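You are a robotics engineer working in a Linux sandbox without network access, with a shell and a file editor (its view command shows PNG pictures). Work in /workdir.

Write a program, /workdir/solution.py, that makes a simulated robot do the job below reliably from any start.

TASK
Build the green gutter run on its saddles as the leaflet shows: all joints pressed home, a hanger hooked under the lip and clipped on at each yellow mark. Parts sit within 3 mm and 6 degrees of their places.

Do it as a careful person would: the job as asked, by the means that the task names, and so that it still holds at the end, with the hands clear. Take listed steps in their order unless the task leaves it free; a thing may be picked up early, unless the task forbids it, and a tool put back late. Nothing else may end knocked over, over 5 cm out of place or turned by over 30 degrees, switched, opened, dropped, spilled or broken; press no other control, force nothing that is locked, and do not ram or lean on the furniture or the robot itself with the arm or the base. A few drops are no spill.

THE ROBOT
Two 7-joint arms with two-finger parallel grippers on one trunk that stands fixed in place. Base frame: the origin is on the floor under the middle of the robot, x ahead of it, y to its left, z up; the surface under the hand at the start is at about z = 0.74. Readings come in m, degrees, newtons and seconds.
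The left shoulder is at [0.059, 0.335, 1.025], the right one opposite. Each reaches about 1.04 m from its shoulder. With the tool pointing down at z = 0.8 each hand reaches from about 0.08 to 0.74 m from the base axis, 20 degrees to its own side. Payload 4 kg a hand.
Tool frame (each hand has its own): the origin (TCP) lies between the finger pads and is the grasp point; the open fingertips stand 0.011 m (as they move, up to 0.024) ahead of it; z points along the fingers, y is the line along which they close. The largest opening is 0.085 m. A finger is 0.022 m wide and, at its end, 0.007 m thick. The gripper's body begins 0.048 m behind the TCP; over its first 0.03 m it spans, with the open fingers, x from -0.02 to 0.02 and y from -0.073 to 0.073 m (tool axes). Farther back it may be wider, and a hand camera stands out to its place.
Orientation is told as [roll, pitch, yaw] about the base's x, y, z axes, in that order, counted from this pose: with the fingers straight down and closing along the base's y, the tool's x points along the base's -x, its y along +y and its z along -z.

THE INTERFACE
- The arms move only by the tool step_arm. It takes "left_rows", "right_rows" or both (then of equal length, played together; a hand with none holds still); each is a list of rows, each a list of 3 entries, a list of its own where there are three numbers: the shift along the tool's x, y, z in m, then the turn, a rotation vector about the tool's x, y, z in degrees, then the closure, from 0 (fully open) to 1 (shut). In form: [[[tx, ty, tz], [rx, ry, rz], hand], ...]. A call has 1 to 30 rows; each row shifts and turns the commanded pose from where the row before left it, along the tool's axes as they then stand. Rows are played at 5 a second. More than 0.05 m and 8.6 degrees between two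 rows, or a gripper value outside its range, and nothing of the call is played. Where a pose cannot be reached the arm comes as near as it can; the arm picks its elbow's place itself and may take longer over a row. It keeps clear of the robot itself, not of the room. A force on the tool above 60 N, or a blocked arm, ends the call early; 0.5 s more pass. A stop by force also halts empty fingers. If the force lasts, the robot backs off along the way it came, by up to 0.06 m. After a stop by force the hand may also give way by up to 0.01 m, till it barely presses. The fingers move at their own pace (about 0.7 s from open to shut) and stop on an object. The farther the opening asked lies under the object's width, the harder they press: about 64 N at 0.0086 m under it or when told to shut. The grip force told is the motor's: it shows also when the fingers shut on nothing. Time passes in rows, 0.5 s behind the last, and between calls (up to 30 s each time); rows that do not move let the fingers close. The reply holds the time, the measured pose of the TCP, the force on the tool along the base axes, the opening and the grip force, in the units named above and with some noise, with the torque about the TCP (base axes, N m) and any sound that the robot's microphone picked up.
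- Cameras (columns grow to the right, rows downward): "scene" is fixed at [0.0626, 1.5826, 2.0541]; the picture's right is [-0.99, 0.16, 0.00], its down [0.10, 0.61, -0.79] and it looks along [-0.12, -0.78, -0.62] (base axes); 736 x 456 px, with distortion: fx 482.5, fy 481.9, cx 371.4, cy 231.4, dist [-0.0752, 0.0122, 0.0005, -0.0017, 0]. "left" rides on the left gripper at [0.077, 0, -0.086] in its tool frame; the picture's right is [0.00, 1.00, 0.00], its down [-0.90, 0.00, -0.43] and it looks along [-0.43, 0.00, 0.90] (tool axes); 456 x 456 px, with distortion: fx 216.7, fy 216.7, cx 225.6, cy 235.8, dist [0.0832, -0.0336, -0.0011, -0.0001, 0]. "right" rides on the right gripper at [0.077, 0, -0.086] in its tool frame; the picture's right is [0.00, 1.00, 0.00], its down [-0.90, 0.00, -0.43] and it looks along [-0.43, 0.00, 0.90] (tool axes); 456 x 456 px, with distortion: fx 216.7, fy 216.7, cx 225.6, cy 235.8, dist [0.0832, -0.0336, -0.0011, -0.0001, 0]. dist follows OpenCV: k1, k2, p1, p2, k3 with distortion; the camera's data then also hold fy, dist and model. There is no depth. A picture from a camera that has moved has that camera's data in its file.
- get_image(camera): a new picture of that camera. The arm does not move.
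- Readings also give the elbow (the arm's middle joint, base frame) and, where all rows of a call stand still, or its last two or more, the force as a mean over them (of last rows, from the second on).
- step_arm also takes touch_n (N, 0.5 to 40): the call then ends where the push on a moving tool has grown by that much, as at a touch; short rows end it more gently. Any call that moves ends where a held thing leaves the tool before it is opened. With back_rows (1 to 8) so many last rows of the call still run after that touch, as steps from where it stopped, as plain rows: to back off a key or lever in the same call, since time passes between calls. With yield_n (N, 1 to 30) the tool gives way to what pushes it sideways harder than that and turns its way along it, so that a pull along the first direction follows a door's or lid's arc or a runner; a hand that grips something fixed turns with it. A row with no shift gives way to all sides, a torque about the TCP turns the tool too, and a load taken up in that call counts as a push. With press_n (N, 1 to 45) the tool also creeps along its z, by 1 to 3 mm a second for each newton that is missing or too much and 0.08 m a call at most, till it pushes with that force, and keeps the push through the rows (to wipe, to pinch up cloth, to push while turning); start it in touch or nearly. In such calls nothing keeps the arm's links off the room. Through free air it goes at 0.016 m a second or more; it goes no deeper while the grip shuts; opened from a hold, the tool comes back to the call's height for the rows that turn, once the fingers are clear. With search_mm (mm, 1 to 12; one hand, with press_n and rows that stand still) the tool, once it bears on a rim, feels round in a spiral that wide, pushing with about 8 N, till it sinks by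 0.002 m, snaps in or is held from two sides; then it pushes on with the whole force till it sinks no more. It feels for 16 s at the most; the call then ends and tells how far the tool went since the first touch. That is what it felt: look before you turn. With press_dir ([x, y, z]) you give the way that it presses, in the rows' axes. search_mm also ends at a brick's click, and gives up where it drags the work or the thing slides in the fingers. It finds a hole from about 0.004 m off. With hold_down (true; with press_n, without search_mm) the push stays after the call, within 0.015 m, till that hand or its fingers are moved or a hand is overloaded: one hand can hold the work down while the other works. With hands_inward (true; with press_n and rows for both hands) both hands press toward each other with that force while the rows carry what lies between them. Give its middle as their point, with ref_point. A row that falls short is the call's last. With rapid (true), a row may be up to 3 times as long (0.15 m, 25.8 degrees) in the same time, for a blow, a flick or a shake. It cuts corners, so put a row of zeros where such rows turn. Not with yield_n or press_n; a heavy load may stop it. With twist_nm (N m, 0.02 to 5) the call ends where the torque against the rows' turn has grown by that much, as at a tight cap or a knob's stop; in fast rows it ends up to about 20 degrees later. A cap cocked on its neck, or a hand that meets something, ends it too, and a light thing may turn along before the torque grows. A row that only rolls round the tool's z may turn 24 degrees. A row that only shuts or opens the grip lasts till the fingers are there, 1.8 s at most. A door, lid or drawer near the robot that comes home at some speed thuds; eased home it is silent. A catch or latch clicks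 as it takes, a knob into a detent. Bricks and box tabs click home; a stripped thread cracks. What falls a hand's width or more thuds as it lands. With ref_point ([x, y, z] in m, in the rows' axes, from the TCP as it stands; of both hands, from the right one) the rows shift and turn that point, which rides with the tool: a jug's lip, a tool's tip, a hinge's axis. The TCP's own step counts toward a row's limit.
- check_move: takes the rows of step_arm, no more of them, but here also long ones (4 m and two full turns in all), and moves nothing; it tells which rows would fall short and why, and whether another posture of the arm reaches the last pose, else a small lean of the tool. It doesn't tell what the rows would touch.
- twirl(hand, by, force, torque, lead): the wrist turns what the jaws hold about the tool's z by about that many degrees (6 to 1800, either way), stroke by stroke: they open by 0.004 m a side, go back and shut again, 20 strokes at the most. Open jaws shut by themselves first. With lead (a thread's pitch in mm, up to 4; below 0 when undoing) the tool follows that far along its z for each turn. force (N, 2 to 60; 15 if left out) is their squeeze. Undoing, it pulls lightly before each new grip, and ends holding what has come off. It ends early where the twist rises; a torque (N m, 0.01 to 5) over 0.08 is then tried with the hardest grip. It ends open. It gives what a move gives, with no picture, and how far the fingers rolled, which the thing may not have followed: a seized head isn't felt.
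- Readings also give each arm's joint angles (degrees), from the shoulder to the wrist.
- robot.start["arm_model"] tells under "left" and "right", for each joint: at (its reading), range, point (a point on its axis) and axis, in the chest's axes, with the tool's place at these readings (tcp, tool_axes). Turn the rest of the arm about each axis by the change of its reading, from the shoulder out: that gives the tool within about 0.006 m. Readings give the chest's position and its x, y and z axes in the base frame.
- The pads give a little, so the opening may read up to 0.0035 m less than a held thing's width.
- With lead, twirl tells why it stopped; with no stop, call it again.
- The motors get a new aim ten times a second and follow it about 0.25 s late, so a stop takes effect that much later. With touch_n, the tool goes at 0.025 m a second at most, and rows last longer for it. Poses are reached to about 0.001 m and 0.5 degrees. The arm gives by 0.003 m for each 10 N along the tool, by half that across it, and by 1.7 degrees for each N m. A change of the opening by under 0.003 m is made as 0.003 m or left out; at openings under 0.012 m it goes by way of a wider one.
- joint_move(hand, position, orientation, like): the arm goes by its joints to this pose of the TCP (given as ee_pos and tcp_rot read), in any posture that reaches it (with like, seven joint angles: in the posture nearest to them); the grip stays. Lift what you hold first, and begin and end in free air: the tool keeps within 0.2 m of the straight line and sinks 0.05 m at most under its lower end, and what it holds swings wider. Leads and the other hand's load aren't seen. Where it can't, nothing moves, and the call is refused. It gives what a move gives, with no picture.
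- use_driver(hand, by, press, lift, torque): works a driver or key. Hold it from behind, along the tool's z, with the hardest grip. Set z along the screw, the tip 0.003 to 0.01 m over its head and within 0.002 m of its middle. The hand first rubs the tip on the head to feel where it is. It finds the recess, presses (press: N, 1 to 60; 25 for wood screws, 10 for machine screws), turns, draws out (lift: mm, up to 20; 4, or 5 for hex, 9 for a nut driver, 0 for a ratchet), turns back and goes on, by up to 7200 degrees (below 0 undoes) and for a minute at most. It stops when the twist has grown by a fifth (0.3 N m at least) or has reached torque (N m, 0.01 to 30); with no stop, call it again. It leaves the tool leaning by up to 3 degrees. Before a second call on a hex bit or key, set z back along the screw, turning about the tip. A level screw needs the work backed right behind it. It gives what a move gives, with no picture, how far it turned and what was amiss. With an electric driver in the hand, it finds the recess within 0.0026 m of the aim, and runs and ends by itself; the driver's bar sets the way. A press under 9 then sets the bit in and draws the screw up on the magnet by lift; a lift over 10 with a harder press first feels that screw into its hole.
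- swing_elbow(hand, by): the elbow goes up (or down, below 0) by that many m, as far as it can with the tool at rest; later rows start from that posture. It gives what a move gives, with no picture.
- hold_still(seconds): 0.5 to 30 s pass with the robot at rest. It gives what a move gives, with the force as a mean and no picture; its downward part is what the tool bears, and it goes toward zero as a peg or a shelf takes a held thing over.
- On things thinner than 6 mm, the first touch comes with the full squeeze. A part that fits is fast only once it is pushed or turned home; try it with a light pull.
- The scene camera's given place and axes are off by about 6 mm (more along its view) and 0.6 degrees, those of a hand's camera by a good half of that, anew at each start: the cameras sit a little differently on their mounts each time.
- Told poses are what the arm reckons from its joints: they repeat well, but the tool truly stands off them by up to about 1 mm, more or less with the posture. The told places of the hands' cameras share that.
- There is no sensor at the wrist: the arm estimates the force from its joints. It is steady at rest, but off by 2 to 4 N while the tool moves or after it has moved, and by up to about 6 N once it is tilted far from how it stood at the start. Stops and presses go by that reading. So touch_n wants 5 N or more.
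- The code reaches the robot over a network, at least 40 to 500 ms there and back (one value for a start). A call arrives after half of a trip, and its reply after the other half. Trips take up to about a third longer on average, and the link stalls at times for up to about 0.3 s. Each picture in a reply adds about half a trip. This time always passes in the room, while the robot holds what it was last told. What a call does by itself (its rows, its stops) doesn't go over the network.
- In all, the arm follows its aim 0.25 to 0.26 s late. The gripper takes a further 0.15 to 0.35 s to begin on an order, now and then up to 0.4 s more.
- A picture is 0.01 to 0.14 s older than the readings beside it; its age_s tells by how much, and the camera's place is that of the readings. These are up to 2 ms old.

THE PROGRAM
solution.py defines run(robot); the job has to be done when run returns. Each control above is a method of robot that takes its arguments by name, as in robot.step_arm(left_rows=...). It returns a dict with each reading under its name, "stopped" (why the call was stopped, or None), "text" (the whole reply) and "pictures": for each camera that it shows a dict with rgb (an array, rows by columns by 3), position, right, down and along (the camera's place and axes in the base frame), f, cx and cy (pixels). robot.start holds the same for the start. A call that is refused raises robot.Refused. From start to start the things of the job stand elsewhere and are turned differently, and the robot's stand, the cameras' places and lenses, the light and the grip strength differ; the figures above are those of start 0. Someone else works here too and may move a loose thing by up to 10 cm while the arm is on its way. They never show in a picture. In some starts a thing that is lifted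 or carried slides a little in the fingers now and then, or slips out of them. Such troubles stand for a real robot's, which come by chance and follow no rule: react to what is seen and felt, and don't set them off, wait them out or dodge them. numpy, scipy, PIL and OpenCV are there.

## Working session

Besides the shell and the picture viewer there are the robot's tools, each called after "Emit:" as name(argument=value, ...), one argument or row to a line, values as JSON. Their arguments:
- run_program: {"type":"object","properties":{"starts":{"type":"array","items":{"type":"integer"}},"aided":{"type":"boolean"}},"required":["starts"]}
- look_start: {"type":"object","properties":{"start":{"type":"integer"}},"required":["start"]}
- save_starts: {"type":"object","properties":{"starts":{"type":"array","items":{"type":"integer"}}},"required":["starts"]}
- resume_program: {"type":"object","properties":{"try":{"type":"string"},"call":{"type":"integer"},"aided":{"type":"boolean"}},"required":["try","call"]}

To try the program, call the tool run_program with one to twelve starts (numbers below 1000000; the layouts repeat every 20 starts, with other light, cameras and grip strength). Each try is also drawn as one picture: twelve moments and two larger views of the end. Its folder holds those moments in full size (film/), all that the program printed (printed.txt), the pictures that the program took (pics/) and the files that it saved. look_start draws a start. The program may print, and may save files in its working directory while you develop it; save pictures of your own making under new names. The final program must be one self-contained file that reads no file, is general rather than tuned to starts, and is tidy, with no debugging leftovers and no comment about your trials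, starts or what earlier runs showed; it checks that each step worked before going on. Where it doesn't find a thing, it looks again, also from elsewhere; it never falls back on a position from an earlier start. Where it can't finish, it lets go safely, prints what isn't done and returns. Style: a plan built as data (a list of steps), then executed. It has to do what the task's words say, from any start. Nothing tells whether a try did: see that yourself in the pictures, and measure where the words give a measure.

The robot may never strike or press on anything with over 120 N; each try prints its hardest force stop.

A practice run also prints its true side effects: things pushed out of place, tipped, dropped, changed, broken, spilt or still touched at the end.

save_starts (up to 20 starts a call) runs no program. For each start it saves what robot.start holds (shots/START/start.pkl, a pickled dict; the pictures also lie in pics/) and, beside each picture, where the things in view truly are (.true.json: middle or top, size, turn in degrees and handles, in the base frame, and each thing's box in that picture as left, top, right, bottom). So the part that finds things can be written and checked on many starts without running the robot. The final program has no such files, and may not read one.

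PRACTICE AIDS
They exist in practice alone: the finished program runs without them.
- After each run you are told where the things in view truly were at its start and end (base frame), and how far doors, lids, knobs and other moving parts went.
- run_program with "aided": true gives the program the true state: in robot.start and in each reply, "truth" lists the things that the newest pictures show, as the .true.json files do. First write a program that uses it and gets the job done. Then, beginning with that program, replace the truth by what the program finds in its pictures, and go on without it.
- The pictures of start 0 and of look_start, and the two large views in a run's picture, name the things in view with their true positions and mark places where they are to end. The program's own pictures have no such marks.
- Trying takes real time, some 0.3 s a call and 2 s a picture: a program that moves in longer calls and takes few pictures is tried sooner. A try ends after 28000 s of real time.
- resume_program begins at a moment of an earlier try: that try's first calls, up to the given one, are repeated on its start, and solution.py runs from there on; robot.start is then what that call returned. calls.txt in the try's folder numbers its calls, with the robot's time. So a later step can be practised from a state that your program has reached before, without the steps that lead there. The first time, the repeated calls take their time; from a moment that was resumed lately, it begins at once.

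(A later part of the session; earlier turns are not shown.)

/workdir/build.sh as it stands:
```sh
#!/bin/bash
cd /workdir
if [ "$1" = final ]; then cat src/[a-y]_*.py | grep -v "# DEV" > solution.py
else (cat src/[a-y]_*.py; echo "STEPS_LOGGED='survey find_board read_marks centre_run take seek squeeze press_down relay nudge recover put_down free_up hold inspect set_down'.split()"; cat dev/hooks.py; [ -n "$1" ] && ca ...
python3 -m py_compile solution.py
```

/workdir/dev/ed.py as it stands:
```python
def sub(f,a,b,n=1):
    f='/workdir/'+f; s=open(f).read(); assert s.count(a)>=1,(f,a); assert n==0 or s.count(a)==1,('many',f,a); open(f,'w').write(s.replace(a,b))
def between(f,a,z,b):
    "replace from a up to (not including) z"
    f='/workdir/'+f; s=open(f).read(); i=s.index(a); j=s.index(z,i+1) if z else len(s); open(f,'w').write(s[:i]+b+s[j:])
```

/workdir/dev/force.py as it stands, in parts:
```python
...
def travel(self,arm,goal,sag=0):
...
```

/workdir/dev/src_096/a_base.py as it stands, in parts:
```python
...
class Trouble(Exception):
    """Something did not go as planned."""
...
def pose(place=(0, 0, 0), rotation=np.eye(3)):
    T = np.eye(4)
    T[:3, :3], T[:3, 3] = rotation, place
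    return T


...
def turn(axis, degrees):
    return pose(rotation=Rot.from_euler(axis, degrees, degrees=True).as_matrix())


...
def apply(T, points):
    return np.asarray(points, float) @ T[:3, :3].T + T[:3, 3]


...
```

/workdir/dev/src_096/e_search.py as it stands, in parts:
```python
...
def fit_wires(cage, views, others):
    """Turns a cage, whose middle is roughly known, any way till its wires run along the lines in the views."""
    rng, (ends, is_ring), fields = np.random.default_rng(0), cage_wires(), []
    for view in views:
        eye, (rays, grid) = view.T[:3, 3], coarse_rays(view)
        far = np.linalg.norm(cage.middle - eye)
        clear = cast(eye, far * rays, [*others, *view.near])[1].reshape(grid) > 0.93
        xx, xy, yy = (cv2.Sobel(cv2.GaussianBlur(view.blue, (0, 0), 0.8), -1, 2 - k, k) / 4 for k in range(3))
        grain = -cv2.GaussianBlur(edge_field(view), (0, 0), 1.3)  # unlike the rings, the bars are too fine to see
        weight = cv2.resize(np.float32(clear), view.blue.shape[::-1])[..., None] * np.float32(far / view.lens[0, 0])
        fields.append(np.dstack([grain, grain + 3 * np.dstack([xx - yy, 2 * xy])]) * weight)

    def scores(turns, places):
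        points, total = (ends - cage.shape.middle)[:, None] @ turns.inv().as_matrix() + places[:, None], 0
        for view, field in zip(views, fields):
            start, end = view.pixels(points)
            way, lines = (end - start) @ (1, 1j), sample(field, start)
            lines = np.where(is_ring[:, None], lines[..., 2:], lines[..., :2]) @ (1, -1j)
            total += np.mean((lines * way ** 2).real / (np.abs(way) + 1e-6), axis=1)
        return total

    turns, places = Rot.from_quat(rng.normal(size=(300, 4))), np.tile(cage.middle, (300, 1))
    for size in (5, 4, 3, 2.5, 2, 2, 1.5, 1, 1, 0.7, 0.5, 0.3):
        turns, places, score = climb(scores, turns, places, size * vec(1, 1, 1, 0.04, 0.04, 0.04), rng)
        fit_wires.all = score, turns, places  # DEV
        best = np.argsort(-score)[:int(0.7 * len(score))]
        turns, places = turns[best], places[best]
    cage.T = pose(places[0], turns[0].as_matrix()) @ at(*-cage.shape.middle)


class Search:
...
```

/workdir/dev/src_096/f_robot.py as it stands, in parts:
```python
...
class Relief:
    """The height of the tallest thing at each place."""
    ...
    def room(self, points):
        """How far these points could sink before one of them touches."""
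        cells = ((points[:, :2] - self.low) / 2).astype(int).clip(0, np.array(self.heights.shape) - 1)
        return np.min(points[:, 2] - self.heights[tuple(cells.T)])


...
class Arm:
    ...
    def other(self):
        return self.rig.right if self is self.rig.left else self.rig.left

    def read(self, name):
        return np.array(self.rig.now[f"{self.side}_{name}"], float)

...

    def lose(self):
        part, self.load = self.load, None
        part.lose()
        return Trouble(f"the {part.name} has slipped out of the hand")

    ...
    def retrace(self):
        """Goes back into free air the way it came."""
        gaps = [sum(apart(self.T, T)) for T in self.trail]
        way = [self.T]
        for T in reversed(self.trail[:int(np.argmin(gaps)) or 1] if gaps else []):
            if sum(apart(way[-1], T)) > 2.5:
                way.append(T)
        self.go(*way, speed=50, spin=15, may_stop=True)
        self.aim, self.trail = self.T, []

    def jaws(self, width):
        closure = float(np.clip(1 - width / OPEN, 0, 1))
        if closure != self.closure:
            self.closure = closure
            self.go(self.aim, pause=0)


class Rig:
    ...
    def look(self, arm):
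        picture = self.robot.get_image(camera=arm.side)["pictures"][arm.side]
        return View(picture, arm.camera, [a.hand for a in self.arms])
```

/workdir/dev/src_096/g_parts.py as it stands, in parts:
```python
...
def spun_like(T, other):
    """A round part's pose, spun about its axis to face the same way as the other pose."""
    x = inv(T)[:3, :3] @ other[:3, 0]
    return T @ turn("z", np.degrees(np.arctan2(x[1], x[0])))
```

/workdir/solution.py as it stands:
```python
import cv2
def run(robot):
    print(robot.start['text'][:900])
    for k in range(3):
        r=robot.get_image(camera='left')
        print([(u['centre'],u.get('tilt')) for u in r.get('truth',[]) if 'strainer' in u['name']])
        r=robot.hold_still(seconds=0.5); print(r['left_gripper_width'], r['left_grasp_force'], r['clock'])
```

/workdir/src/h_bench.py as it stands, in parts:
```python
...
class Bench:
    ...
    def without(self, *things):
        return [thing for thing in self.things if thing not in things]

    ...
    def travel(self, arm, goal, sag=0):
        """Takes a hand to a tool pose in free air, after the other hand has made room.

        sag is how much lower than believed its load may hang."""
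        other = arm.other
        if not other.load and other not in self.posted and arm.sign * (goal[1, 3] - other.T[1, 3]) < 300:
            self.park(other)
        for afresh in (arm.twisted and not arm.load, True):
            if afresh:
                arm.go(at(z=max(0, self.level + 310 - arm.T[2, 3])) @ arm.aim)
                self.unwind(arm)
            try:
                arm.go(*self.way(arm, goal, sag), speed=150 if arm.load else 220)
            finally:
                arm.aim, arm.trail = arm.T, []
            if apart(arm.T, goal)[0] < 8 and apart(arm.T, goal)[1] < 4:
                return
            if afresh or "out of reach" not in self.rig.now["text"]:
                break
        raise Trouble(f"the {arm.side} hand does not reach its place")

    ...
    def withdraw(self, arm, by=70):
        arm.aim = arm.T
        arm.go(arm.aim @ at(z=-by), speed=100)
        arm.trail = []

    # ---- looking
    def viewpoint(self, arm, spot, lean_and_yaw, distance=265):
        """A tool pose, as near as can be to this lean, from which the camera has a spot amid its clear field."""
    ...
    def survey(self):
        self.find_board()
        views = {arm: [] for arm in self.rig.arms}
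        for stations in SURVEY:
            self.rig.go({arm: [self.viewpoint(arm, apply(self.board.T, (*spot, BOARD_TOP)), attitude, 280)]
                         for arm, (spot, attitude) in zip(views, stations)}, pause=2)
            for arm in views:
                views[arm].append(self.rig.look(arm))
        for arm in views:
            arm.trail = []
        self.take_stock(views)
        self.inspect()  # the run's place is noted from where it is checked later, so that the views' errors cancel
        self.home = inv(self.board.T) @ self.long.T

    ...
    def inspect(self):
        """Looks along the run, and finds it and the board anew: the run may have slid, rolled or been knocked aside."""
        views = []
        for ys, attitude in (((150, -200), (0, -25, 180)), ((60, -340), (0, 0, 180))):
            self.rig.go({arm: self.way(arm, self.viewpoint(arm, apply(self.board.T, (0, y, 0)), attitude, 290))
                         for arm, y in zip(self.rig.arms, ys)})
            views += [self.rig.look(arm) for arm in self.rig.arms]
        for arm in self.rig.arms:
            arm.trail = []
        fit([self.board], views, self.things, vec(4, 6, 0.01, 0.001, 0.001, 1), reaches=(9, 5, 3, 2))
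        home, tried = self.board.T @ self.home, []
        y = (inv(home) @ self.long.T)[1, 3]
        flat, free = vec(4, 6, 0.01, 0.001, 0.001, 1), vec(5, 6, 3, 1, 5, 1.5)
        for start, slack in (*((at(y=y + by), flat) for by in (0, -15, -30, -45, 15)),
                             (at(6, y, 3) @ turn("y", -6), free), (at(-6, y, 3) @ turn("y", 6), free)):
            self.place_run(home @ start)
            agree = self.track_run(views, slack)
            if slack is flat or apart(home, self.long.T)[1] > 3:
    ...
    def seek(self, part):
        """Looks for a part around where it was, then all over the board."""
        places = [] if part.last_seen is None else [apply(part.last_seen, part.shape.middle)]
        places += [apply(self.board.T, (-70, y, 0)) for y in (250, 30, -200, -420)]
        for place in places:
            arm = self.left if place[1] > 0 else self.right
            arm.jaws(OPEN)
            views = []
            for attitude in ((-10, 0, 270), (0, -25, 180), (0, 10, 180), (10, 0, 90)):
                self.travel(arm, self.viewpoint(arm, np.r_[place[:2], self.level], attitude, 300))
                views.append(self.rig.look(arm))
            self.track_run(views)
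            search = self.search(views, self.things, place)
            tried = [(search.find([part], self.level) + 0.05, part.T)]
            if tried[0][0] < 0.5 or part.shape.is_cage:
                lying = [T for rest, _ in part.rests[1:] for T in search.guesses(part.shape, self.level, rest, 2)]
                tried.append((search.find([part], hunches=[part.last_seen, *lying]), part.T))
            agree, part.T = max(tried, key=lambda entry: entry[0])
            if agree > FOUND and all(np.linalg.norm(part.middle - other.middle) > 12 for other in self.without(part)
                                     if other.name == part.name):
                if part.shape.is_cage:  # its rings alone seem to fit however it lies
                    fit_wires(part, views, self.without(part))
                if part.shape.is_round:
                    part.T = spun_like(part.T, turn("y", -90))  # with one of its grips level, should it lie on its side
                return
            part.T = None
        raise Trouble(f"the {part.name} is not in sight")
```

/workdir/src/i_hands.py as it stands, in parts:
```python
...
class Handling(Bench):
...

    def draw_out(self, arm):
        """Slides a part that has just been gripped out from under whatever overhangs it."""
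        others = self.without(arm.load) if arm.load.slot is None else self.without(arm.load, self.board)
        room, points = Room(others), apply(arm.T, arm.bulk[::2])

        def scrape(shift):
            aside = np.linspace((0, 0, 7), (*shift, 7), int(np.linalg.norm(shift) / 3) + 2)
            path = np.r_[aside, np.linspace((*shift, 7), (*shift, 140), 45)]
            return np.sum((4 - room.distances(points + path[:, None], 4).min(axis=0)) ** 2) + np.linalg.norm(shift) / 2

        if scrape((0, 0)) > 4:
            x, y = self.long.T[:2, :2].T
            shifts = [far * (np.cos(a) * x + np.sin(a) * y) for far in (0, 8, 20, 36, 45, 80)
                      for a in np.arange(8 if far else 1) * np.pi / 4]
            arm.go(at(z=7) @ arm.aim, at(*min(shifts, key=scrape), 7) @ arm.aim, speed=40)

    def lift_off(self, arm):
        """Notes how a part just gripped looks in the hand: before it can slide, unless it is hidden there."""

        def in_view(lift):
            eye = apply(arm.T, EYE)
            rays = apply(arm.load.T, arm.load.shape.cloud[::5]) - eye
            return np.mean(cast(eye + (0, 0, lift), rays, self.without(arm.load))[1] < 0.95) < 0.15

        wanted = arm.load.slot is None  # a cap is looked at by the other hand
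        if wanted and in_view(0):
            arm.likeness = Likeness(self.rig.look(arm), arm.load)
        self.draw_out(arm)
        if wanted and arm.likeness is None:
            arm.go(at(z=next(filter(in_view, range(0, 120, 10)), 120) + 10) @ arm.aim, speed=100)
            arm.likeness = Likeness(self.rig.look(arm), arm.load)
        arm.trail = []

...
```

```bash
cd /workdir && python3 - <<'EOF'
exec(open('/workdir/dev/ed.py').read())
E,F,H,I,J=['src/'+n+'.py' for n in 'e_search f_robot h_bench i_hands j_steps'.split()]
sub(E,'''    """Turns a cage, whose middle is roughly known, any way till its wires run along the lines in the views."""''',
'''    """Turns a cage, whose middle is roughly known, any way till its wires run along the lines in the views.

    Returns whether they then do."""''')
sub(E,'''    cage.T = pose(places[0], turns[0].as_matrix()) @ at(*-cage.shape.middle)
''','''    cage.T = pose(places[0], turns[0].as_matrix()) @ at(*-cage.shape.middle)
    return score.max() > 0.03 * len(views)
''')
between(H,'''            if agree > FOUND and all(np.linalg.norm(part.middle''','''        raise Trouble(f"the {part.name} is not in sight")''','''            alike = [other for other in self.without(part) if other.name == part.name]
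            if agree > FOUND and all(np.linalg.norm(part.middle - other.middle) > 12 for other in alike):
                # A cage's rings alone seem to fit however it lies.
                if not part.shape.is_cage or fit_wires(part, views, self.without(part)):
                    if part.shape.is_round:  # one of its grips is then level, should it lie on its side
                        part.T = spun_like(part.T, turn("y", -90))
                    return
            part.T = None
''')
# one helper for "the hand is in free air"
sub(F,'''    def lose(self):
        part, self.load = self.load, None
        part.lose()
        return''','''    def note_free(self):
        """Notes that the hand is in free air, where it stands at what it was told."""
        self.aim, self.trail = self.T, []

    def lose(self):
        part, self.load = self.load, None
        part.lose()
        self.jaws(self.grip.opening)  # they may have caught it again
        return''')
sub(F,'''        self.go(*way, speed=50, spin=15, may_stop=True)
        self.aim, self.trail = self.T, []
''','''        self.go(*way, speed=50, spin=15, may_stop=True)
        self.note_free()
''')
sub(F,'''                    arm.aim = arm.T
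                    if arm.load and "left''','''                    arm.aim = arm.T
                for arm in tracks:
                    if arm.load and "left''')
sub(H,'arm.aim, arm.trail = arm.T, []','arm.note_free()',0)
sub(H,'''        arm.go(arm.aim @ at(z=-by), speed=100)
        arm.trail = []
''','''        arm.go(arm.aim @ at(z=-by), speed=100)
        arm.note_free()
''')
sub(H,'''        for arm in views:
            arm.trail = []
''','''        for arm in views:
            arm.note_free()
''')
between(H,'''            self.rig.go({arm: self.way(arm, self.viewpoint(arm, apply(self.board.T, (0, y, 0)), attitude, 290))''','''        fit([self.board], views, self.things, vec(4, 6''','''            goals = {arm: self.viewpoint(arm, apply(self.board.T, (0, y, 0)), attitude, 290)
                     for arm, y in zip(self.rig.arms, ys)}
            for arm in goals:
                if arm.sign * (arm.T[1, 3] - goals[arm.other][1, 3]) < 180:  # it stands in the other hand's way
                    self.travel(arm, goals[arm])
            self.rig.go({arm: self.way(arm, goal) for arm, goal in goals.items()})
            for arm in goals:
                arm.note_free()
                views.append(self.rig.look(arm))
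''')
sub(I,'''    def draw_out(self, arm):
''','''    def draw_in(self, arm):
        """Slides a part that has just been gripped at the board's edge inward, so that it cannot topple off there."""
        part, relief = arm.load, Relief(self.without(arm.load), 4)
        middle = apply(inv(self.board.T), part.middle)[:2]
        inward = self.board.T[:3, :2] @ (middle.clip(*np.transpose([BOARD_X, BOARD_Y]) + [[32], [-32]]) - middle)
        for shift in (share * inward for share in (1, 0.8, 0.6, 0.4)):
            if np.linalg.norm(shift) > 3 and relief.room(apply(at(*shift) @ arm.T, arm.bulk)) > -3:
                arm.go(at(*shift) @ arm.aim, touch_n=7, may_stop=True)
                return

    def draw_out(self, arm):
''')
sub(I,'''        self.draw_out(arm)
        if wanted''','''        self.draw_in(arm)
        self.draw_out(arm)
        if wanted''')
EOF
grep -n "trail" src/*.py; awk 'length>120{print FILENAME":"FNR": "length}' src/*.py; cat dev/force.py; cat dev/mkres.sh
```

```text
src/f_robot.py:46:        self.trail = []  # the poses it has passed since it was last in free air
src/f_robot.py:86:        self.aim, self.trail = self.T, []
src/f_robot.py:158:        gaps = [sum(apart(self.T, T)) for T in self.trail]
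src/f_robot.py:160:        for T in reversed(self.trail[:int(np.argmin(gaps)) or 1] if gaps else []):
src/f_robot.py:196:            arm.trail += [arm.T, *way[:-1]]
src/i_hands.py:94:        part.T, arm.trail = arm.T @ arm.held, []
src/i_hands.py:138:        arm.trail = []
src/j_steps.py:96:            arm.load, arm.trail = None, []
src/j_steps.py:294:                    arm.trail = []
src/j_steps.py:377:            elif arm.trail:

# ---- forced drops: FORCE = {start_key: [(part name, share of the way, tilt about x, tilt about y)]}
class F: todo=None
_travel=Bench.travel
def travel(self,arm,goal,sag=0):
    if F.todo is None: F.todo=list(pick_force(self))
    hit=next((f for f in F.todo if arm.load and f[0]==arm.load.name and f[1]!='under'),None)
    if hit and not sag:
        F.todo.remove(hit); name,share,tx,ty=hit
        way=self.way(arm,goal); a,b=stance(way[0]),stance(way[-2] if len(way)>1 else way[-1])
        s=a+(b-a)*share; s[3:5]+=(tx,ty); s[2]+=0.6*np.hypot(tx,ty)
        arm.go(way[0],from_stance(s),speed=150); log('FORCED DROP',hit)
        part=arm.load; arm.load=None; arm.jaws(OPEN); arm.load=part; arm.aim,arm.trail=arm.T,[]
        raise arm.lose()
    return _travel(self,arm,goal,sag)
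Bench.travel=travel
_slide=Job.slide_on
def slide_on(self,arm,place):
    hit=next((f for f in F.todo or [] if f[0]==arm.load.name and f[1]=='under'),None)
    if hit:
        arm.go(at(z=-9)@arm.aim,at(z=-9)@self.tool_for(arm,place),speed=30)
        F.todo.remove(hit); log('FORCED DROP',hit); part=arm.load; arm.load=None; arm.jaws(18); arm.load=part
        raise arm.lose()
    _slide(self,arm,place)
Job.slide_on=slide_on
#!/bin/bash
# mkres.sh RUN_startS STATE [nsteps] [extra.py] : build a solution that resumes at that state
cat > /tmp/res.py <<E
def run(robot):
    pics=robot.start.setdefault('pictures',{})
    for k in ('left','right'):
        if k not in pics: pics[k]=pickle.load(open('/workdir/shots/0/start.pkl','rb'))['pictures'][k]
    job=Job(robot); _load(job,'/workdir/runs/$1/s$(printf %03d $2).pkl'); D.n=$2
    steps=plan()
    steps[0].finished=True
    if len(job.marks)==3: steps[3].finished=True
    todo=[s for s in steps if not s.done(job)][:${3:-20}]
    if 'prepare' in globals(): todo=prepare(job,todo) or todo
    execute(job,todo)
E
[ -n "$4" ] && cat $4 >> /tmp/res.py
cd /workdir; ./build.sh /tmp/res.py
```

```bash
cd /workdir && ./build.sh && wc -l solution.py src/*.py && python3 -c "import ast;ast.parse(open('solution.py').read())" && cat build.sh && diff -r dev/src_096 src | head -300
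```

```text
  2298 solution.py
    89 src/a_base.py
   175 src/b_shapes.py
   141 src/c_camera.py
   249 src/d_fit.py
   139 src/e_search.py
   220 src/f_robot.py
   108 src/g_parts.py
   295 src/h_bench.py
   330 src/i_hands.py
   464 src/j_steps.py
  4508 total
#!/bin/bash
cd /workdir
if [ "$1" = final ]; then cat src/[a-y]_*.py | grep -v "# DEV" > solution.py
else (cat src/[a-y]_*.py; echo "STEPS_LOGGED='survey find_board read_marks centre_run take seek squeeze press_down relay nudge recover put_down free_up hold inspect set_down'.split()"; cat dev/hooks.py; [ -n "$1" ] && cat $1) > solution.py; fi
python3 -m py_compile solution.py
diff -r dev/src_096/e_search.py src/e_search.py
26c26,28
<     """Turns a cage, whose middle is roughly known, any way till its wires run along the lines in the views."""
---
>     """Turns a cage, whose middle is roughly known, any way till its wires run along the lines in the views.
> 
>     Returns whether they then do."""
52a55
>     return score.max() > 0.03 * len(views)
diff -r dev/src_096/f_robot.py src/f_robot.py
83a84,87
>     def note_free(self):
>         """Notes that the hand is in free air, where it stands at what it was told."""
>         self.aim, self.trail = self.T, []
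> 
86a91
>         self.jaws(self.grip.opening)  # they may have caught it again
159c164
<         self.aim, self.trail = self.T, []
---
>         self.note_free()
201a207
>                 for arm in tracks:
diff -r dev/src_096/h_bench.py src/h_bench.py
75c75
<                 arm.aim, arm.trail = arm.T, []
---
>                 arm.note_free()
90c90
<             arm.aim, arm.trail = arm.T, []
---
>             arm.note_free()
97c97
<         arm.aim, arm.trail = arm.T, []
---
>         arm.note_free()
103c103
<             arm.aim, arm.trail = arm.T, []
---
>             arm.note_free()
108c108
<         arm.trail = []
---
>         arm.note_free()
144c144
<             arm.trail = []
---
>             arm.note_free()
199,203c199,207
<             self.rig.go({arm: self.way(arm, self.viewpoint(arm, apply(self.board.T, (0, y, 0)), attitude, 290))
<                          for arm, y in zip(self.rig.arms, ys)})
<             views += [self.rig.look(arm) for arm in self.rig.arms]
<         for arm in self.rig.arms:
<             arm.trail = []
---
>             goals = {arm: self.viewpoint(arm, apply(self.board.T, (0, y, 0)), attitude, 290)
>                      for arm, y in zip(self.rig.arms, ys)}
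>             for arm in goals:
>                 if arm.sign * (arm.T[1, 3] - goals[arm.other][1, 3]) < 180:  # it stands in the other hand's way
>                     self.travel(arm, goals[arm])
>             self.rig.go({arm: self.way(arm, goal) for arm, goal in goals.items()})
>             for arm in goals:
>                 arm.note_free()
>                 views.append(self.rig.look(arm))
225a230,234
>     def check_run(self):
>         self.inspect()
>         if self.off_saddles:
>             raise Trouble("the run has been pushed off its saddles")
> 
277,283c286,292
<             if agree > FOUND and all(np.linalg.norm(part.middle - other.middle) > 12 for other in self.without(part)
<                                      if other.name == part.name):
<                 if part.shape.is_cage:  # its rings alone seem to fit however it lies
<                     fit_wires(part, views, self.without(part))
<                 if part.shape.is_round:
<                     part.T = spun_like(part.T, turn("y", -90))  # with one of its grips level, should it lie on its side
<                 return
---
>             alike = [other for other in self.without(part) if other.name == part.name]
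>             if agree > FOUND and all(np.linalg.norm(part.middle - other.middle) > 12 for other in alike):
>                 # A cage's rings alone seem to fit however it lies.
>                 if not part.shape.is_cage or fit_wires(part, views, self.without(part)):
>                     if part.shape.is_round:  # one of its grips is then level, should it lie on its side
>                         part.T = spun_like(part.T, turn("y", -90))
>                     return
diff -r dev/src_096/i_hands.py src/i_hands.py
95a96,105
>     def draw_in(self, arm):
>         """Slides a part that has just been gripped at the board's edge inward, so that it cannot topple off there."""
>         part, relief = arm.load, Relief(self.without(arm.load), 4)
>         middle = apply(inv(self.board.T), part.middle)[:2]
>         inward = self.board.T[:3, :2] @ (middle.clip(*np.transpose([BOARD_X, BOARD_Y]) + [[32], [-32]]) - middle)
>         for shift in (share * inward for share in (1, 0.8, 0.6, 0.4)):
>             if np.linalg.norm(shift) > 3 and relief.room(apply(at(*shift) @ arm.T, arm.bulk)) > -3:
>                 arm.go(at(*shift) @ arm.aim, touch_n=7, may_stop=True)
>                 return
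> 
122a133
>         self.draw_in(arm)
315,317c326
<                 self.inspect()
<                 if self.off_saddles:
<                     raise Trouble("the run has been pushed off its saddles")
---
>                 self.check_run()
diff -r dev/src_096/j_steps.py src/j_steps.py
227a228,237
>     def carry_inward(self, arm):
>         """Takes a round part low over the board to the gutter's front: lifted near an edge, it could fall off."""
>         place = (inv(self.long.T) @ arm.load.T)[:3, 3]
>         if place[2] < BOARD_TOP + 20 and np.linalg.norm(place[:2] - (-105, HOLE[1])) > 70:
>             relief = Relief(self.without(arm.load), 6)
>             for x in (-105, -120, -140):
>                 goal = self.tool_for(arm, at(x, HOLE[1], BOARD_TOP + 8))
>                 if arm.reaches(goal) and relief.room(apply(goal, arm.bulk)) > 6:
>                     return self.travel(arm, goal)
> 
230a241
>         self.carry_inward(arm)
257a269
>         self.check_run()  # a fingertip that slides off the flange takes the run along
```

Emit:
run_program(
  starts=[415,423,424,432,433,434],
  aided=true,
)

```text
start 415: the program ran to its end; ended at 696 s after 388 calls; force stops 0; side effects: none; picture: runs/100_start415/film.png
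truly, at the start (base frame, m): long green gutter middle [0.571, 0.2, 0.833], turned -90.0 degrees; hidden hanger middle [0.407, 0.19, 0.773], turned -90.0 degrees; hidden hanger middle [0.407, 0.115, 0.773], turned -90.0 degrees; hidden hanger middle [0.385, 0.043, 0.773], turned -57.0 degrees; wire leaf strainer middle [0.324, 0.411, 0.789], turned -16.0 degrees; green slip joiner middle [0.407, -0.056, 0.799], turned 0.0 degrees; short green gutter middle [0.407, -0.23, 0.797], turned 0.0 degrees; green left-hand end cap middle [0.572, 0.467, 0.8], turned -180.0 degrees; green right-hand end cap middle [0.572, -0.265, 0.8], turned 0.0 degrees; drop outlet middle [0.37, 0.303, 0.768], turned 36.0 degrees; clip middle [0.438, 0.077, 0.774], turned to -6.0 degrees (shut -6.0, open 25.0); gutter kit board middle [0.5, 0.1, 0.768], turned -90.0 degrees
truly, at the end (base frame, m): long green gutter middle [0.57, 0.2, 0.833], turned -90.0 degrees; hidden hanger middle [0.573, 0.124, 0.871], turned -90.0 degrees; hidden hanger middle [0.573, -0.064, 0.87], turned -90.0 degrees; hidden hanger middle [0.573, 0.314, 0.871], turned -90.0 degrees; wire leaf strainer middle [0.591, 0.219, 0.81], turned 43.0 degrees; green slip joiner middle [0.571, 0.038, 0.831], turned 0.0 degrees; short green gutter middle [0.571, -0.058, 0.833], turned 0.0 degrees; green left-hand end cap middle [0.57, 0.355, 0.831], turned -180.0 degrees; green right-hand end cap middle [0.571, -0.148, 0.831], turned 0.0 degrees; drop outlet middle [0.592, 0.22, 0.777], turned 41.0 degrees; clip middle [0.637, 0.314, 0.872], turned to -3.9 degrees (shut -6.0, open 25.0); clip middle [0.637, -0.064, 0.87], turned to -1.5 degrees (shut -6.0, open 25.0); clip middle [0.637, 0.124, 0.872], turned to -3.9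 degrees (shut -6.0, open 25.0); gutter kit board middle [0.5, 0.1, 0.768], turned -90.0 degrees; orange crew t-shirt middle [0.833, -0.203, 0.784], its own corners (two of the hem, then the upper outer ends) [[0.927, -0.195, 0.743], [0.823, -0.222, 0.742], [0.914, -0.074, 0.752], [0.902, -0.262, 0.741]], the middle of its top edge [0.723, -0.171, 0.744], 12% lying open; gutter leaflet middle [0.902, 0.267, 0.873], turned -70.0 degrees
truly, parts that move: clip turns from -6 (shut) to 25 (open) degrees: -6 at the start, -6 to 2.7 on the way, -1.5 at the end; clip turns from -6 (shut) to 25 (open) degrees: -6 at the start, -6 to -6 on the way, -6 at the end; clip turns from -6 (shut) to 25 (open) degrees: -6 at the start, -6 to -6 on the way, -6 at the end; clip turns from -6 (shut) to 25 (open) degrees: -6 at the start, -6 to -6 on the way, -6 at the end; clip turns from -6 (shut) to 25 (open) degrees: -6 at the start, -6 to -6 on the way, -6 at the end; clip turns from -6 (shut) to 25 (open) degrees: -6 at the start, -6 to -6 on the way, -6 at the end; clip turns from -6 (shut) to 25 (open) degrees: -6 at the start, -6 to -6 on the way, -6 at the end; clip turns from -6 (shut) to 25 (open) degrees: -6 at the start, -6 to -6 on the way, -6 at the end
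the gutter run is built

start 423: the program ran to its end; ended at 874 s after 411 calls; force stops 0; side effects: none; picture: runs/100_start423/film.png
truly, at the start (base frame, m): long green gutter middle [0.62, 0.05, 0.833], turned -90.0 degrees; hidden hanger middle [0.457, 0.04, 0.773], turned -90.0 degrees; hidden hanger middle [0.457, -0.035, 0.773], turned -90.0 degrees; hidden hanger middle [0.457, -0.11, 0.773], turned -90.0 degrees; wire leaf strainer middle [0.598, 0.399, 0.789], turned 30.0 degrees; green slip joiner middle [0.457, -0.206, 0.799], turned 0.0 degrees; short green gutter middle [0.457, -0.38, 0.797], turned 0.0 degrees; green left-hand end cap middle [0.622, 0.318, 0.8], turned -180.0 degrees; green right-hand end cap middle [0.622, -0.415, 0.8], turned 0.0 degrees; drop outlet middle [0.506, 0.128, 0.768], turned 105.0 degrees; gutter kit board middle [0.55, -0.05, 0.768], turned -90.0 degrees
truly, at the end (base frame, m): long green gutter middle [0.621, 0.05, 0.833], turned -90.0 degrees; hidden hanger middle [0.624, 0.163, 0.871], turned -90.0 degrees; hidden hanger middle [0.624, -0.023, 0.871], turned -90.0 degrees; hidden hanger middle [0.623, -0.214, 0.87], turned -90.0 degrees; wire leaf strainer middle [0.644, 0.07, 0.81], turned 22.0 degrees; green slip joiner middle [0.621, -0.112, 0.831], turned 0.0 degrees; short green gutter middle [0.621, -0.208, 0.833], turned 0.0 degrees; green left-hand end cap middle [0.621, 0.205, 0.831], turned 180.0 degrees; green right-hand end cap middle [0.62, -0.298, 0.831], turned 0.0 degrees; drop outlet middle [0.643, 0.07, 0.777], turned 105.0 degrees; clip middle [0.687, -0.214, 0.871], turned to -1.6 degrees (shut -6.0, open 25.0); clip middle [0.687, -0.023, 0.872],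 turned to -3.9 degrees (shut -6.0, open 25.0); gutter kit board middle [0.55, -0.05, 0.768], turned -90.0 degrees; gutter leaflet middle [0.894, 0.165, 0.873], turned -97.0 degrees; orange crew t-shirt middle [0.883, -0.352, 0.784], its own corners (two of the hem, then the upper outer ends) [[0.977, -0.344, 0.743], [0.873, -0.371, 0.742], [0.964, -0.223, 0.752], [0.952, -0.412, 0.741]], the middle of its top edge [0.773, -0.32, 0.744], 12% lying open
truly, parts that move: clip turns from -6 (shut) to 25 (open) degrees: -6 at the start, -6 to -6 on the way, -6 at the end; clip turns from -6 (shut) to 25 (open) degrees: -6 at the start, -6 to -6 on the way, -6 at the end; clip turns from -6 (shut) to 25 (open) degrees: -6 at the start, -6 to -6 on the way, -6 at the end; clip turns from -6 (shut) to 25 (open) degrees: -6 at the start, -6 to 2.7 on the way, -3.9 at the end; clip turns from -6 (shut) to 25 (open) degrees: -6 at the start, -6 to -6 on the way, -6 at the end; clip turns from -6 (shut) to 25 (open) degrees: -6 at the start, -6 to -6 on the way, -6 at the end; clip turns from -6 (shut) to 25 (open) degrees: -6 at the start, -6 to -6 on the way, -6 at the end; clip turns from -6 (shut) to 25 (open) degrees: -6 at the start, -6 to -6 on the way, -6 at the end
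the gutter run is built

start 424: the program ran to its end; ended at 748 s after 399 calls; force stops 0; side effects: none; picture: runs/100_start424/film.png
truly, at the start (base frame, m): long green gutter middle [0.62, 0.1, 0.833], turned -90.0 degrees; hidden hanger middle [0.457, 0.09, 0.773], turned -90.0 degrees; hidden hanger middle [0.457, 0.015, 0.773], turned -90.0 degrees; hidden hanger middle [0.457, -0.06, 0.773], turned -90.0 degrees; wire leaf strainer middle [0.628, 0.438, 0.789], turned 115.0 degrees; green slip joiner middle [0.457, -0.156, 0.799], turned 0.0 degrees; short green gutter middle [0.457, -0.33, 0.797], turned 0.0 degrees; green left-hand end cap middle [0.622, 0.368, 0.8], turned -180.0 degrees; green right-hand end cap middle [0.622, -0.365, 0.8], turned 0.0 degrees; drop outlet middle [0.481, 0.173, 0.768], turned 11.0 degrees; gutter kit board middle [0.55, 0.0, 0.768], turned -90.0 degrees
truly, at the end (base frame, m): long green gutter middle [0.62, 0.1, 0.833], turned -90.0 degrees; hidden hanger middle [0.623, 0.214, 0.871], turned -90.0 degrees; hidden hanger middle [0.623, 0.025, 0.871], turned -90.0 degrees; hidden hanger middle [0.623, -0.165, 0.87], turned -90.0 degrees; wire leaf strainer middle [0.641, 0.121, 0.81], turned 156.0 degrees; green slip joiner middle [0.62, -0.061, 0.831], turned 0.0 degrees; short green gutter middle [0.62, -0.157, 0.833], turned 0.0 degrees; green left-hand end cap middle [0.62, 0.256, 0.831], turned -180.0 degrees; green right-hand end cap middle [0.62, -0.247, 0.831], turned 0.0 degrees; drop outlet middle [0.642, 0.12, 0.777], turned 14.0 degrees; clip middle [0.687, 0.215, 0.872], turned to -3.9 degrees (shut -6.0, open 25.0); clip middle [0.687, -0.165, 0.871], turned to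 -1.5 degrees (shut -6.0, open 25.0); clip middle [0.687, 0.025, 0.872], turned to -3.9 degrees (shut -6.0, open 25.0); gutter kit board middle [0.55, 0.0, 0.768], turned -90.0 degrees; orange crew t-shirt middle [0.883, -0.302, 0.784], its own corners (two of the hem, then the upper outer ends) [[0.977, -0.294, 0.743], [0.873, -0.321, 0.742], [0.964, -0.173, 0.752], [0.952, -0.362, 0.741]], the middle of its top edge [0.773, -0.27, 0.744], 12% lying open; gutter leaflet middle [0.949, 0.145, 0.873], turned -107.0 degrees
truly, parts that move: clip turns from -6 (shut) to 25 (open) degrees: -6 at the start, -6 to -6 on the way, -6 at the end; clip turns from -6 (shut) to 25 (open) degrees: -6 at the start, -6 to -6 on the way, -6 at the end; clip turns from -6 (shut) to 25 (open) degrees: -6 at the start, -6 to -6 on the way, -6 at the end; clip turns from -6 (shut) to 25 (open) degrees: -6 at the start, -6 to 0.1 on the way, -1.5 at the end; clip turns from -6 (shut) to 25 (open) degrees: -6 at the start, -6 to -6 on the way, -6 at the end; clip turns from -6 (shut) to 25 (open) degrees: -6 at the start, -6 to -6 on the way, -6 at the end; clip turns from -6 (shut) to 25 (open) degrees: -6 at the start, -6 to -6 on the way, -6 at the end; clip turns from -6 (shut) to 25 (open) degrees: -6 at the start, -6 to -6 on the way, -6 at the end
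the gutter run is built

start 432: the program ran to its end; ended at 609 s after 371 calls; force stops 0; side effects: none; picture: runs/100_start432/film.png
truly, at the start (base frame, m): long green gutter middle [0.67, 0.05, 0.833], turned -90.0 degrees; hidden hanger middle [0.507, 0.04, 0.773], turned -90.0 degrees; hidden hanger middle [0.507, -0.035, 0.773], turned -90.0 degrees; hidden hanger middle [0.507, -0.11, 0.773], turned -90.0 degrees; wire leaf strainer middle [0.711, 0.392, 0.789], turned -5.0 degrees; green slip joiner middle [0.507, -0.206, 0.799], turned 0.0 degrees; short green gutter middle [0.507, -0.38, 0.797], turned 0.0 degrees; green left-hand end cap middle [0.672, 0.318, 0.8], turned -180.0 degrees; green right-hand end cap middle [0.672, -0.415, 0.8], turned 0.0 degrees; drop outlet middle [0.497, 0.11, 0.768], turned 126.0 degrees; gutter kit board middle [0.6, -0.05, 0.768], turned -90.0 degrees
truly, at the end (base frame, m): long green gutter middle [0.67, 0.05, 0.833], turned -90.0 degrees; hidden hanger middle [0.673, 0.163, 0.871], turned -90.0 degrees; hidden hanger middle [0.673, -0.024, 0.871], turned -90.0 degrees; hidden hanger middle [0.673, -0.215, 0.87], turned -90.0 degrees; wire leaf strainer middle [0.693, 0.071, 0.81], turned 14.0 degrees; green slip joiner middle [0.67, -0.111, 0.831], turned 0.0 degrees; short green gutter middle [0.67, -0.207, 0.833], turned 0.0 degrees; green left-hand end cap middle [0.67, 0.206, 0.831], turned -180.0 degrees; green right-hand end cap middle [0.67, -0.298, 0.831], turned 0.0 degrees; drop outlet middle [0.692, 0.07, 0.777], turned 121.0 degrees; clip middle [0.737, 0.163, 0.872], turned to -3.9 degrees (shut -6.0, open 25.0); clip middle [0.737, -0.215, 0.87], turned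 to -1.5 degrees (shut -6.0, open 25.0); clip middle [0.737, -0.024, 0.872], turned to -3.9 degrees (shut -6.0, open 25.0); gutter kit board middle [0.6, -0.05, 0.768], turned -90.0 degrees; gutter leaflet middle [0.939, 0.117, 0.873], turned -95.0 degrees; orange crew t-shirt middle [0.933, -0.352, 0.784], its own corners (two of the hem, then the upper outer ends) [[1.027, -0.344, 0.743], [0.923, -0.371, 0.742], [1.014, -0.223, 0.752], [1.002, -0.412, 0.741]], the middle of its top edge [0.823, -0.32, 0.744], 12% lying open
truly, parts that move: clip turns from -6 (shut) to 25 (open) degrees: -6 at the start, -6 to -6 on the way, -6 at the end; clip turns from -6 (shut) to 25 (open) degrees: -6 at the start, -6 to -6 on the way, -6 at the end; clip turns from -6 (shut) to 25 (open) degrees: -6 at the start, -6 to -6 on the way, -6 at the end; clip turns from -6 (shut) to 25 (open) degrees: -6 at the start, -6 to 2 on the way, -1.5 at the end; clip turns from -6 (shut) to 25 (open) degrees: -6 at the start, -6 to -6 on the way, -6 at the end; clip turns from -6 (shut) to 25 (open) degrees: -6 at the start, -6 to -6 on the way, -6 at the end; clip turns from -6 (shut) to 25 (open) degrees: -6 at the start, -6 to -6 on the way, -6 at the end; clip turns from -6 (shut) to 25 (open) degrees: -3.1 at the start, -3.2 to -3.1 on the way, -3.2 at the end
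the gutter run is built

start 433: the program ran to its end; ended at 896 s after 477 calls; force stops 0; side effects: none; picture: runs/100_start433/film.png
truly, at the start (base frame, m): long green gutter middle [0.52, 0.1, 0.833], turned -90.0 degrees; hidden hanger middle [0.357, 0.09, 0.773], turned -90.0 degrees; hidden hanger middle [0.365, 0.031, 0.773], turned -104.0 degrees; hidden hanger middle [0.357, -0.06, 0.773], turned -90.0 degrees; wire leaf strainer middle [0.52, 0.439, 0.789], turned 147.0 degrees; green slip joiner middle [0.357, -0.156, 0.799], turned 0.0 degrees; short green gutter middle [0.357, -0.33, 0.797], turned 0.0 degrees; green left-hand end cap middle [0.522, 0.368, 0.8], turned -180.0 degrees; green right-hand end cap middle [0.522, -0.365, 0.8], turned 0.0 degrees; drop outlet middle [0.393, 0.153, 0.768], turned -84.0 degrees; gutter kit board middle [0.45, 0.0, 0.768], turned -90.0 degrees
truly, at the end (base frame, m): long green gutter middle [0.52, 0.099, 0.833], turned -90.0 degrees; hidden hanger middle [0.523, 0.213, 0.871], turned -90.0 degrees; hidden hanger middle [0.523, 0.023, 0.871], turned -90.0 degrees; hidden hanger middle [0.523, -0.166, 0.87], turned -90.0 degrees; wire leaf strainer middle [0.542, 0.117, 0.81], turned 179.0 degrees; green slip joiner middle [0.52, -0.063, 0.831], turned 0.0 degrees; short green gutter middle [0.52, -0.159, 0.833], turned 0.0 degrees; green left-hand end cap middle [0.52, 0.254, 0.831], turned -180.0 degrees; green right-hand end cap middle [0.52, -0.249, 0.831], turned 0.0 degrees; drop outlet middle [0.542, 0.119, 0.777], turned -88.0 degrees; clip middle [0.586, 0.213, 0.872], turned to -3.9 degrees (shut -6.0, open 25.0); clip middle [0.587, -0.166, 0.871], turned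 to -1.5 degrees (shut -6.0, open 25.0); clip middle [0.587, 0.023, 0.872], turned to -3.9 degrees (shut -6.0, open 25.0); gutter kit board middle [0.45, 0.0, 0.768], turned -90.0 degrees; orange crew t-shirt middle [0.783, -0.302, 0.784], its own corners (two of the hem, then the upper outer ends) [[0.877, -0.294, 0.743], [0.773, -0.321, 0.742], [0.864, -0.173, 0.752], [0.852, -0.362, 0.741]], the middle of its top edge [0.673, -0.27, 0.744], 12% lying open; gutter leaflet middle [0.849, 0.138, 0.873], turned -105.0 degrees
truly, parts that move: clip turns from -6 (shut) to 25 (open) degrees: -6 at the start, -6 to -6 on the way, -6 at the end; clip turns from -6 (shut) to 25 (open) degrees: -6 at the start, -6 to -6 on the way, -6 at the end; clip turns from -6 (shut) to 25 (open) degrees: -6 at the start, -6 to 1.4 on the way, -1.5 at the end; clip turns from -6 (shut) to 25 (open) degrees: -6 at the start, -6 to -6 on the way, -6 at the end; clip turns from -6 (shut) to 25 (open) degrees: -6 at the start, -6 to -6 on the way, -6 at the end; clip turns from -6 (shut) to 25 (open) degrees: -1.2 at the start, -1.2 to -1.2 on the way, -1.2 at the end; clip turns from -6 (shut) to 25 (open) degrees: -6 at the start, -6 to -6 on the way, -6 at the end; clip turns from -6 (shut) to 25 (open) degrees: -6 at the start, -6 to -6 on the way, -6 at the end
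press the joiner onto the long gutter: a joint has come apart
the gutter run is built

start 434: the program ran to its end; ended at 697 s after 377 calls; force stops 0; side effects: none; picture: runs/100_start434/film.png
truly, at the start (base frame, m): long green gutter middle [0.571, 0.1, 0.833], turned -90.0 degrees; hidden hanger middle [0.407, 0.09, 0.773], turned -90.0 degrees; hidden hanger middle [0.407, 0.015, 0.773], turned -90.0 degrees; hidden hanger middle [0.407, -0.06, 0.773], turned -90.0 degrees; wire leaf strainer middle [0.336, 0.33, 0.789], turned 131.0 degrees; green slip joiner middle [0.407, -0.156, 0.799], turned 0.0 degrees; short green gutter middle [0.407, -0.33, 0.797], turned 0.0 degrees; green left-hand end cap middle [0.572, 0.367, 0.8], turned -180.0 degrees; green right-hand end cap middle [0.572, -0.365, 0.8], turned 0.0 degrees; drop outlet middle [0.45, 0.236, 0.768], turned -51.0 degrees; gutter kit board middle [0.5, 0.0, 0.768], turned -90.0 degrees
truly, at the end (base frame, m): long green gutter middle [0.571, 0.101, 0.833], turned -90.0 degrees; hidden hanger middle [0.573, 0.216, 0.871], turned -90.0 degrees; hidden hanger middle [0.574, 0.025, 0.871], turned -90.0 degrees; hidden hanger middle [0.575, -0.164, 0.87], turned -90.0 degrees; wire leaf strainer middle [0.592, 0.121, 0.81], turned 65.0 degrees; green slip joiner middle [0.572, -0.061, 0.831], turned 0.0 degrees; short green gutter middle [0.572, -0.157, 0.833], turned 0.0 degrees; green left-hand end cap middle [0.57, 0.256, 0.831], turned -180.0 degrees; green right-hand end cap middle [0.573, -0.247, 0.831], turned 0.0 degrees; drop outlet middle [0.592, 0.121, 0.777], turned -53.0 degrees; clip middle [0.639, -0.163, 0.871], turned to -1.5 degrees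 (shut -6.0, open 25.0); clip middle [0.638, 0.025, 0.872], turned to -3.9 degrees (shut -6.0, open 25.0); gutter kit board middle [0.5, 0.0, 0.768], turned -90.0 degrees; orange crew t-shirt middle [0.833, -0.303, 0.784], its own corners (two of the hem, then the upper outer ends) [[0.927, -0.295, 0.743], [0.823, -0.322, 0.742], [0.914, -0.174, 0.752], [0.902, -0.362, 0.741]], the middle of its top edge [0.723, -0.271, 0.744], 12% lying open; gutter leaflet middle [0.924, 0.112, 0.873], turned -74.0 degrees
truly, parts that move: clip turns from -6 (shut) to 25 (open) degrees: -6 at the start, -6 to 2.3 on the way, -3.9 at the end; clip turns from -6 (shut) to 25 (open) degrees: -6 at the start, -6 to -6 on the way, -6 at the end; clip turns from -6 (shut) to 25 (open) degrees: -6 at the start, -6 to -6 on the way, -6 at the end; clip turns from -6 (shut) to 25 (open) degrees: -6 at the start, -6 to -6 on the way, -6 at the end; clip turns from -6 (shut) to 25 (open) degrees: -6 at the start, -6 to -6 on the way, -6 at the end; clip turns from -6 (shut) to 25 (open) degrees: -1.2 at the start, -1.2 to -1.2 on the way, -1.2 at the end; clip turns from -6 (shut) to 25 (open) degrees: -6 at the start, -6 to -6 on the way, -6 at the end; clip turns from -6 (shut) to 25 (open) degrees: -6 at the start, -6 to -6 on the way, -6 at the end
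the gutter run is built
```

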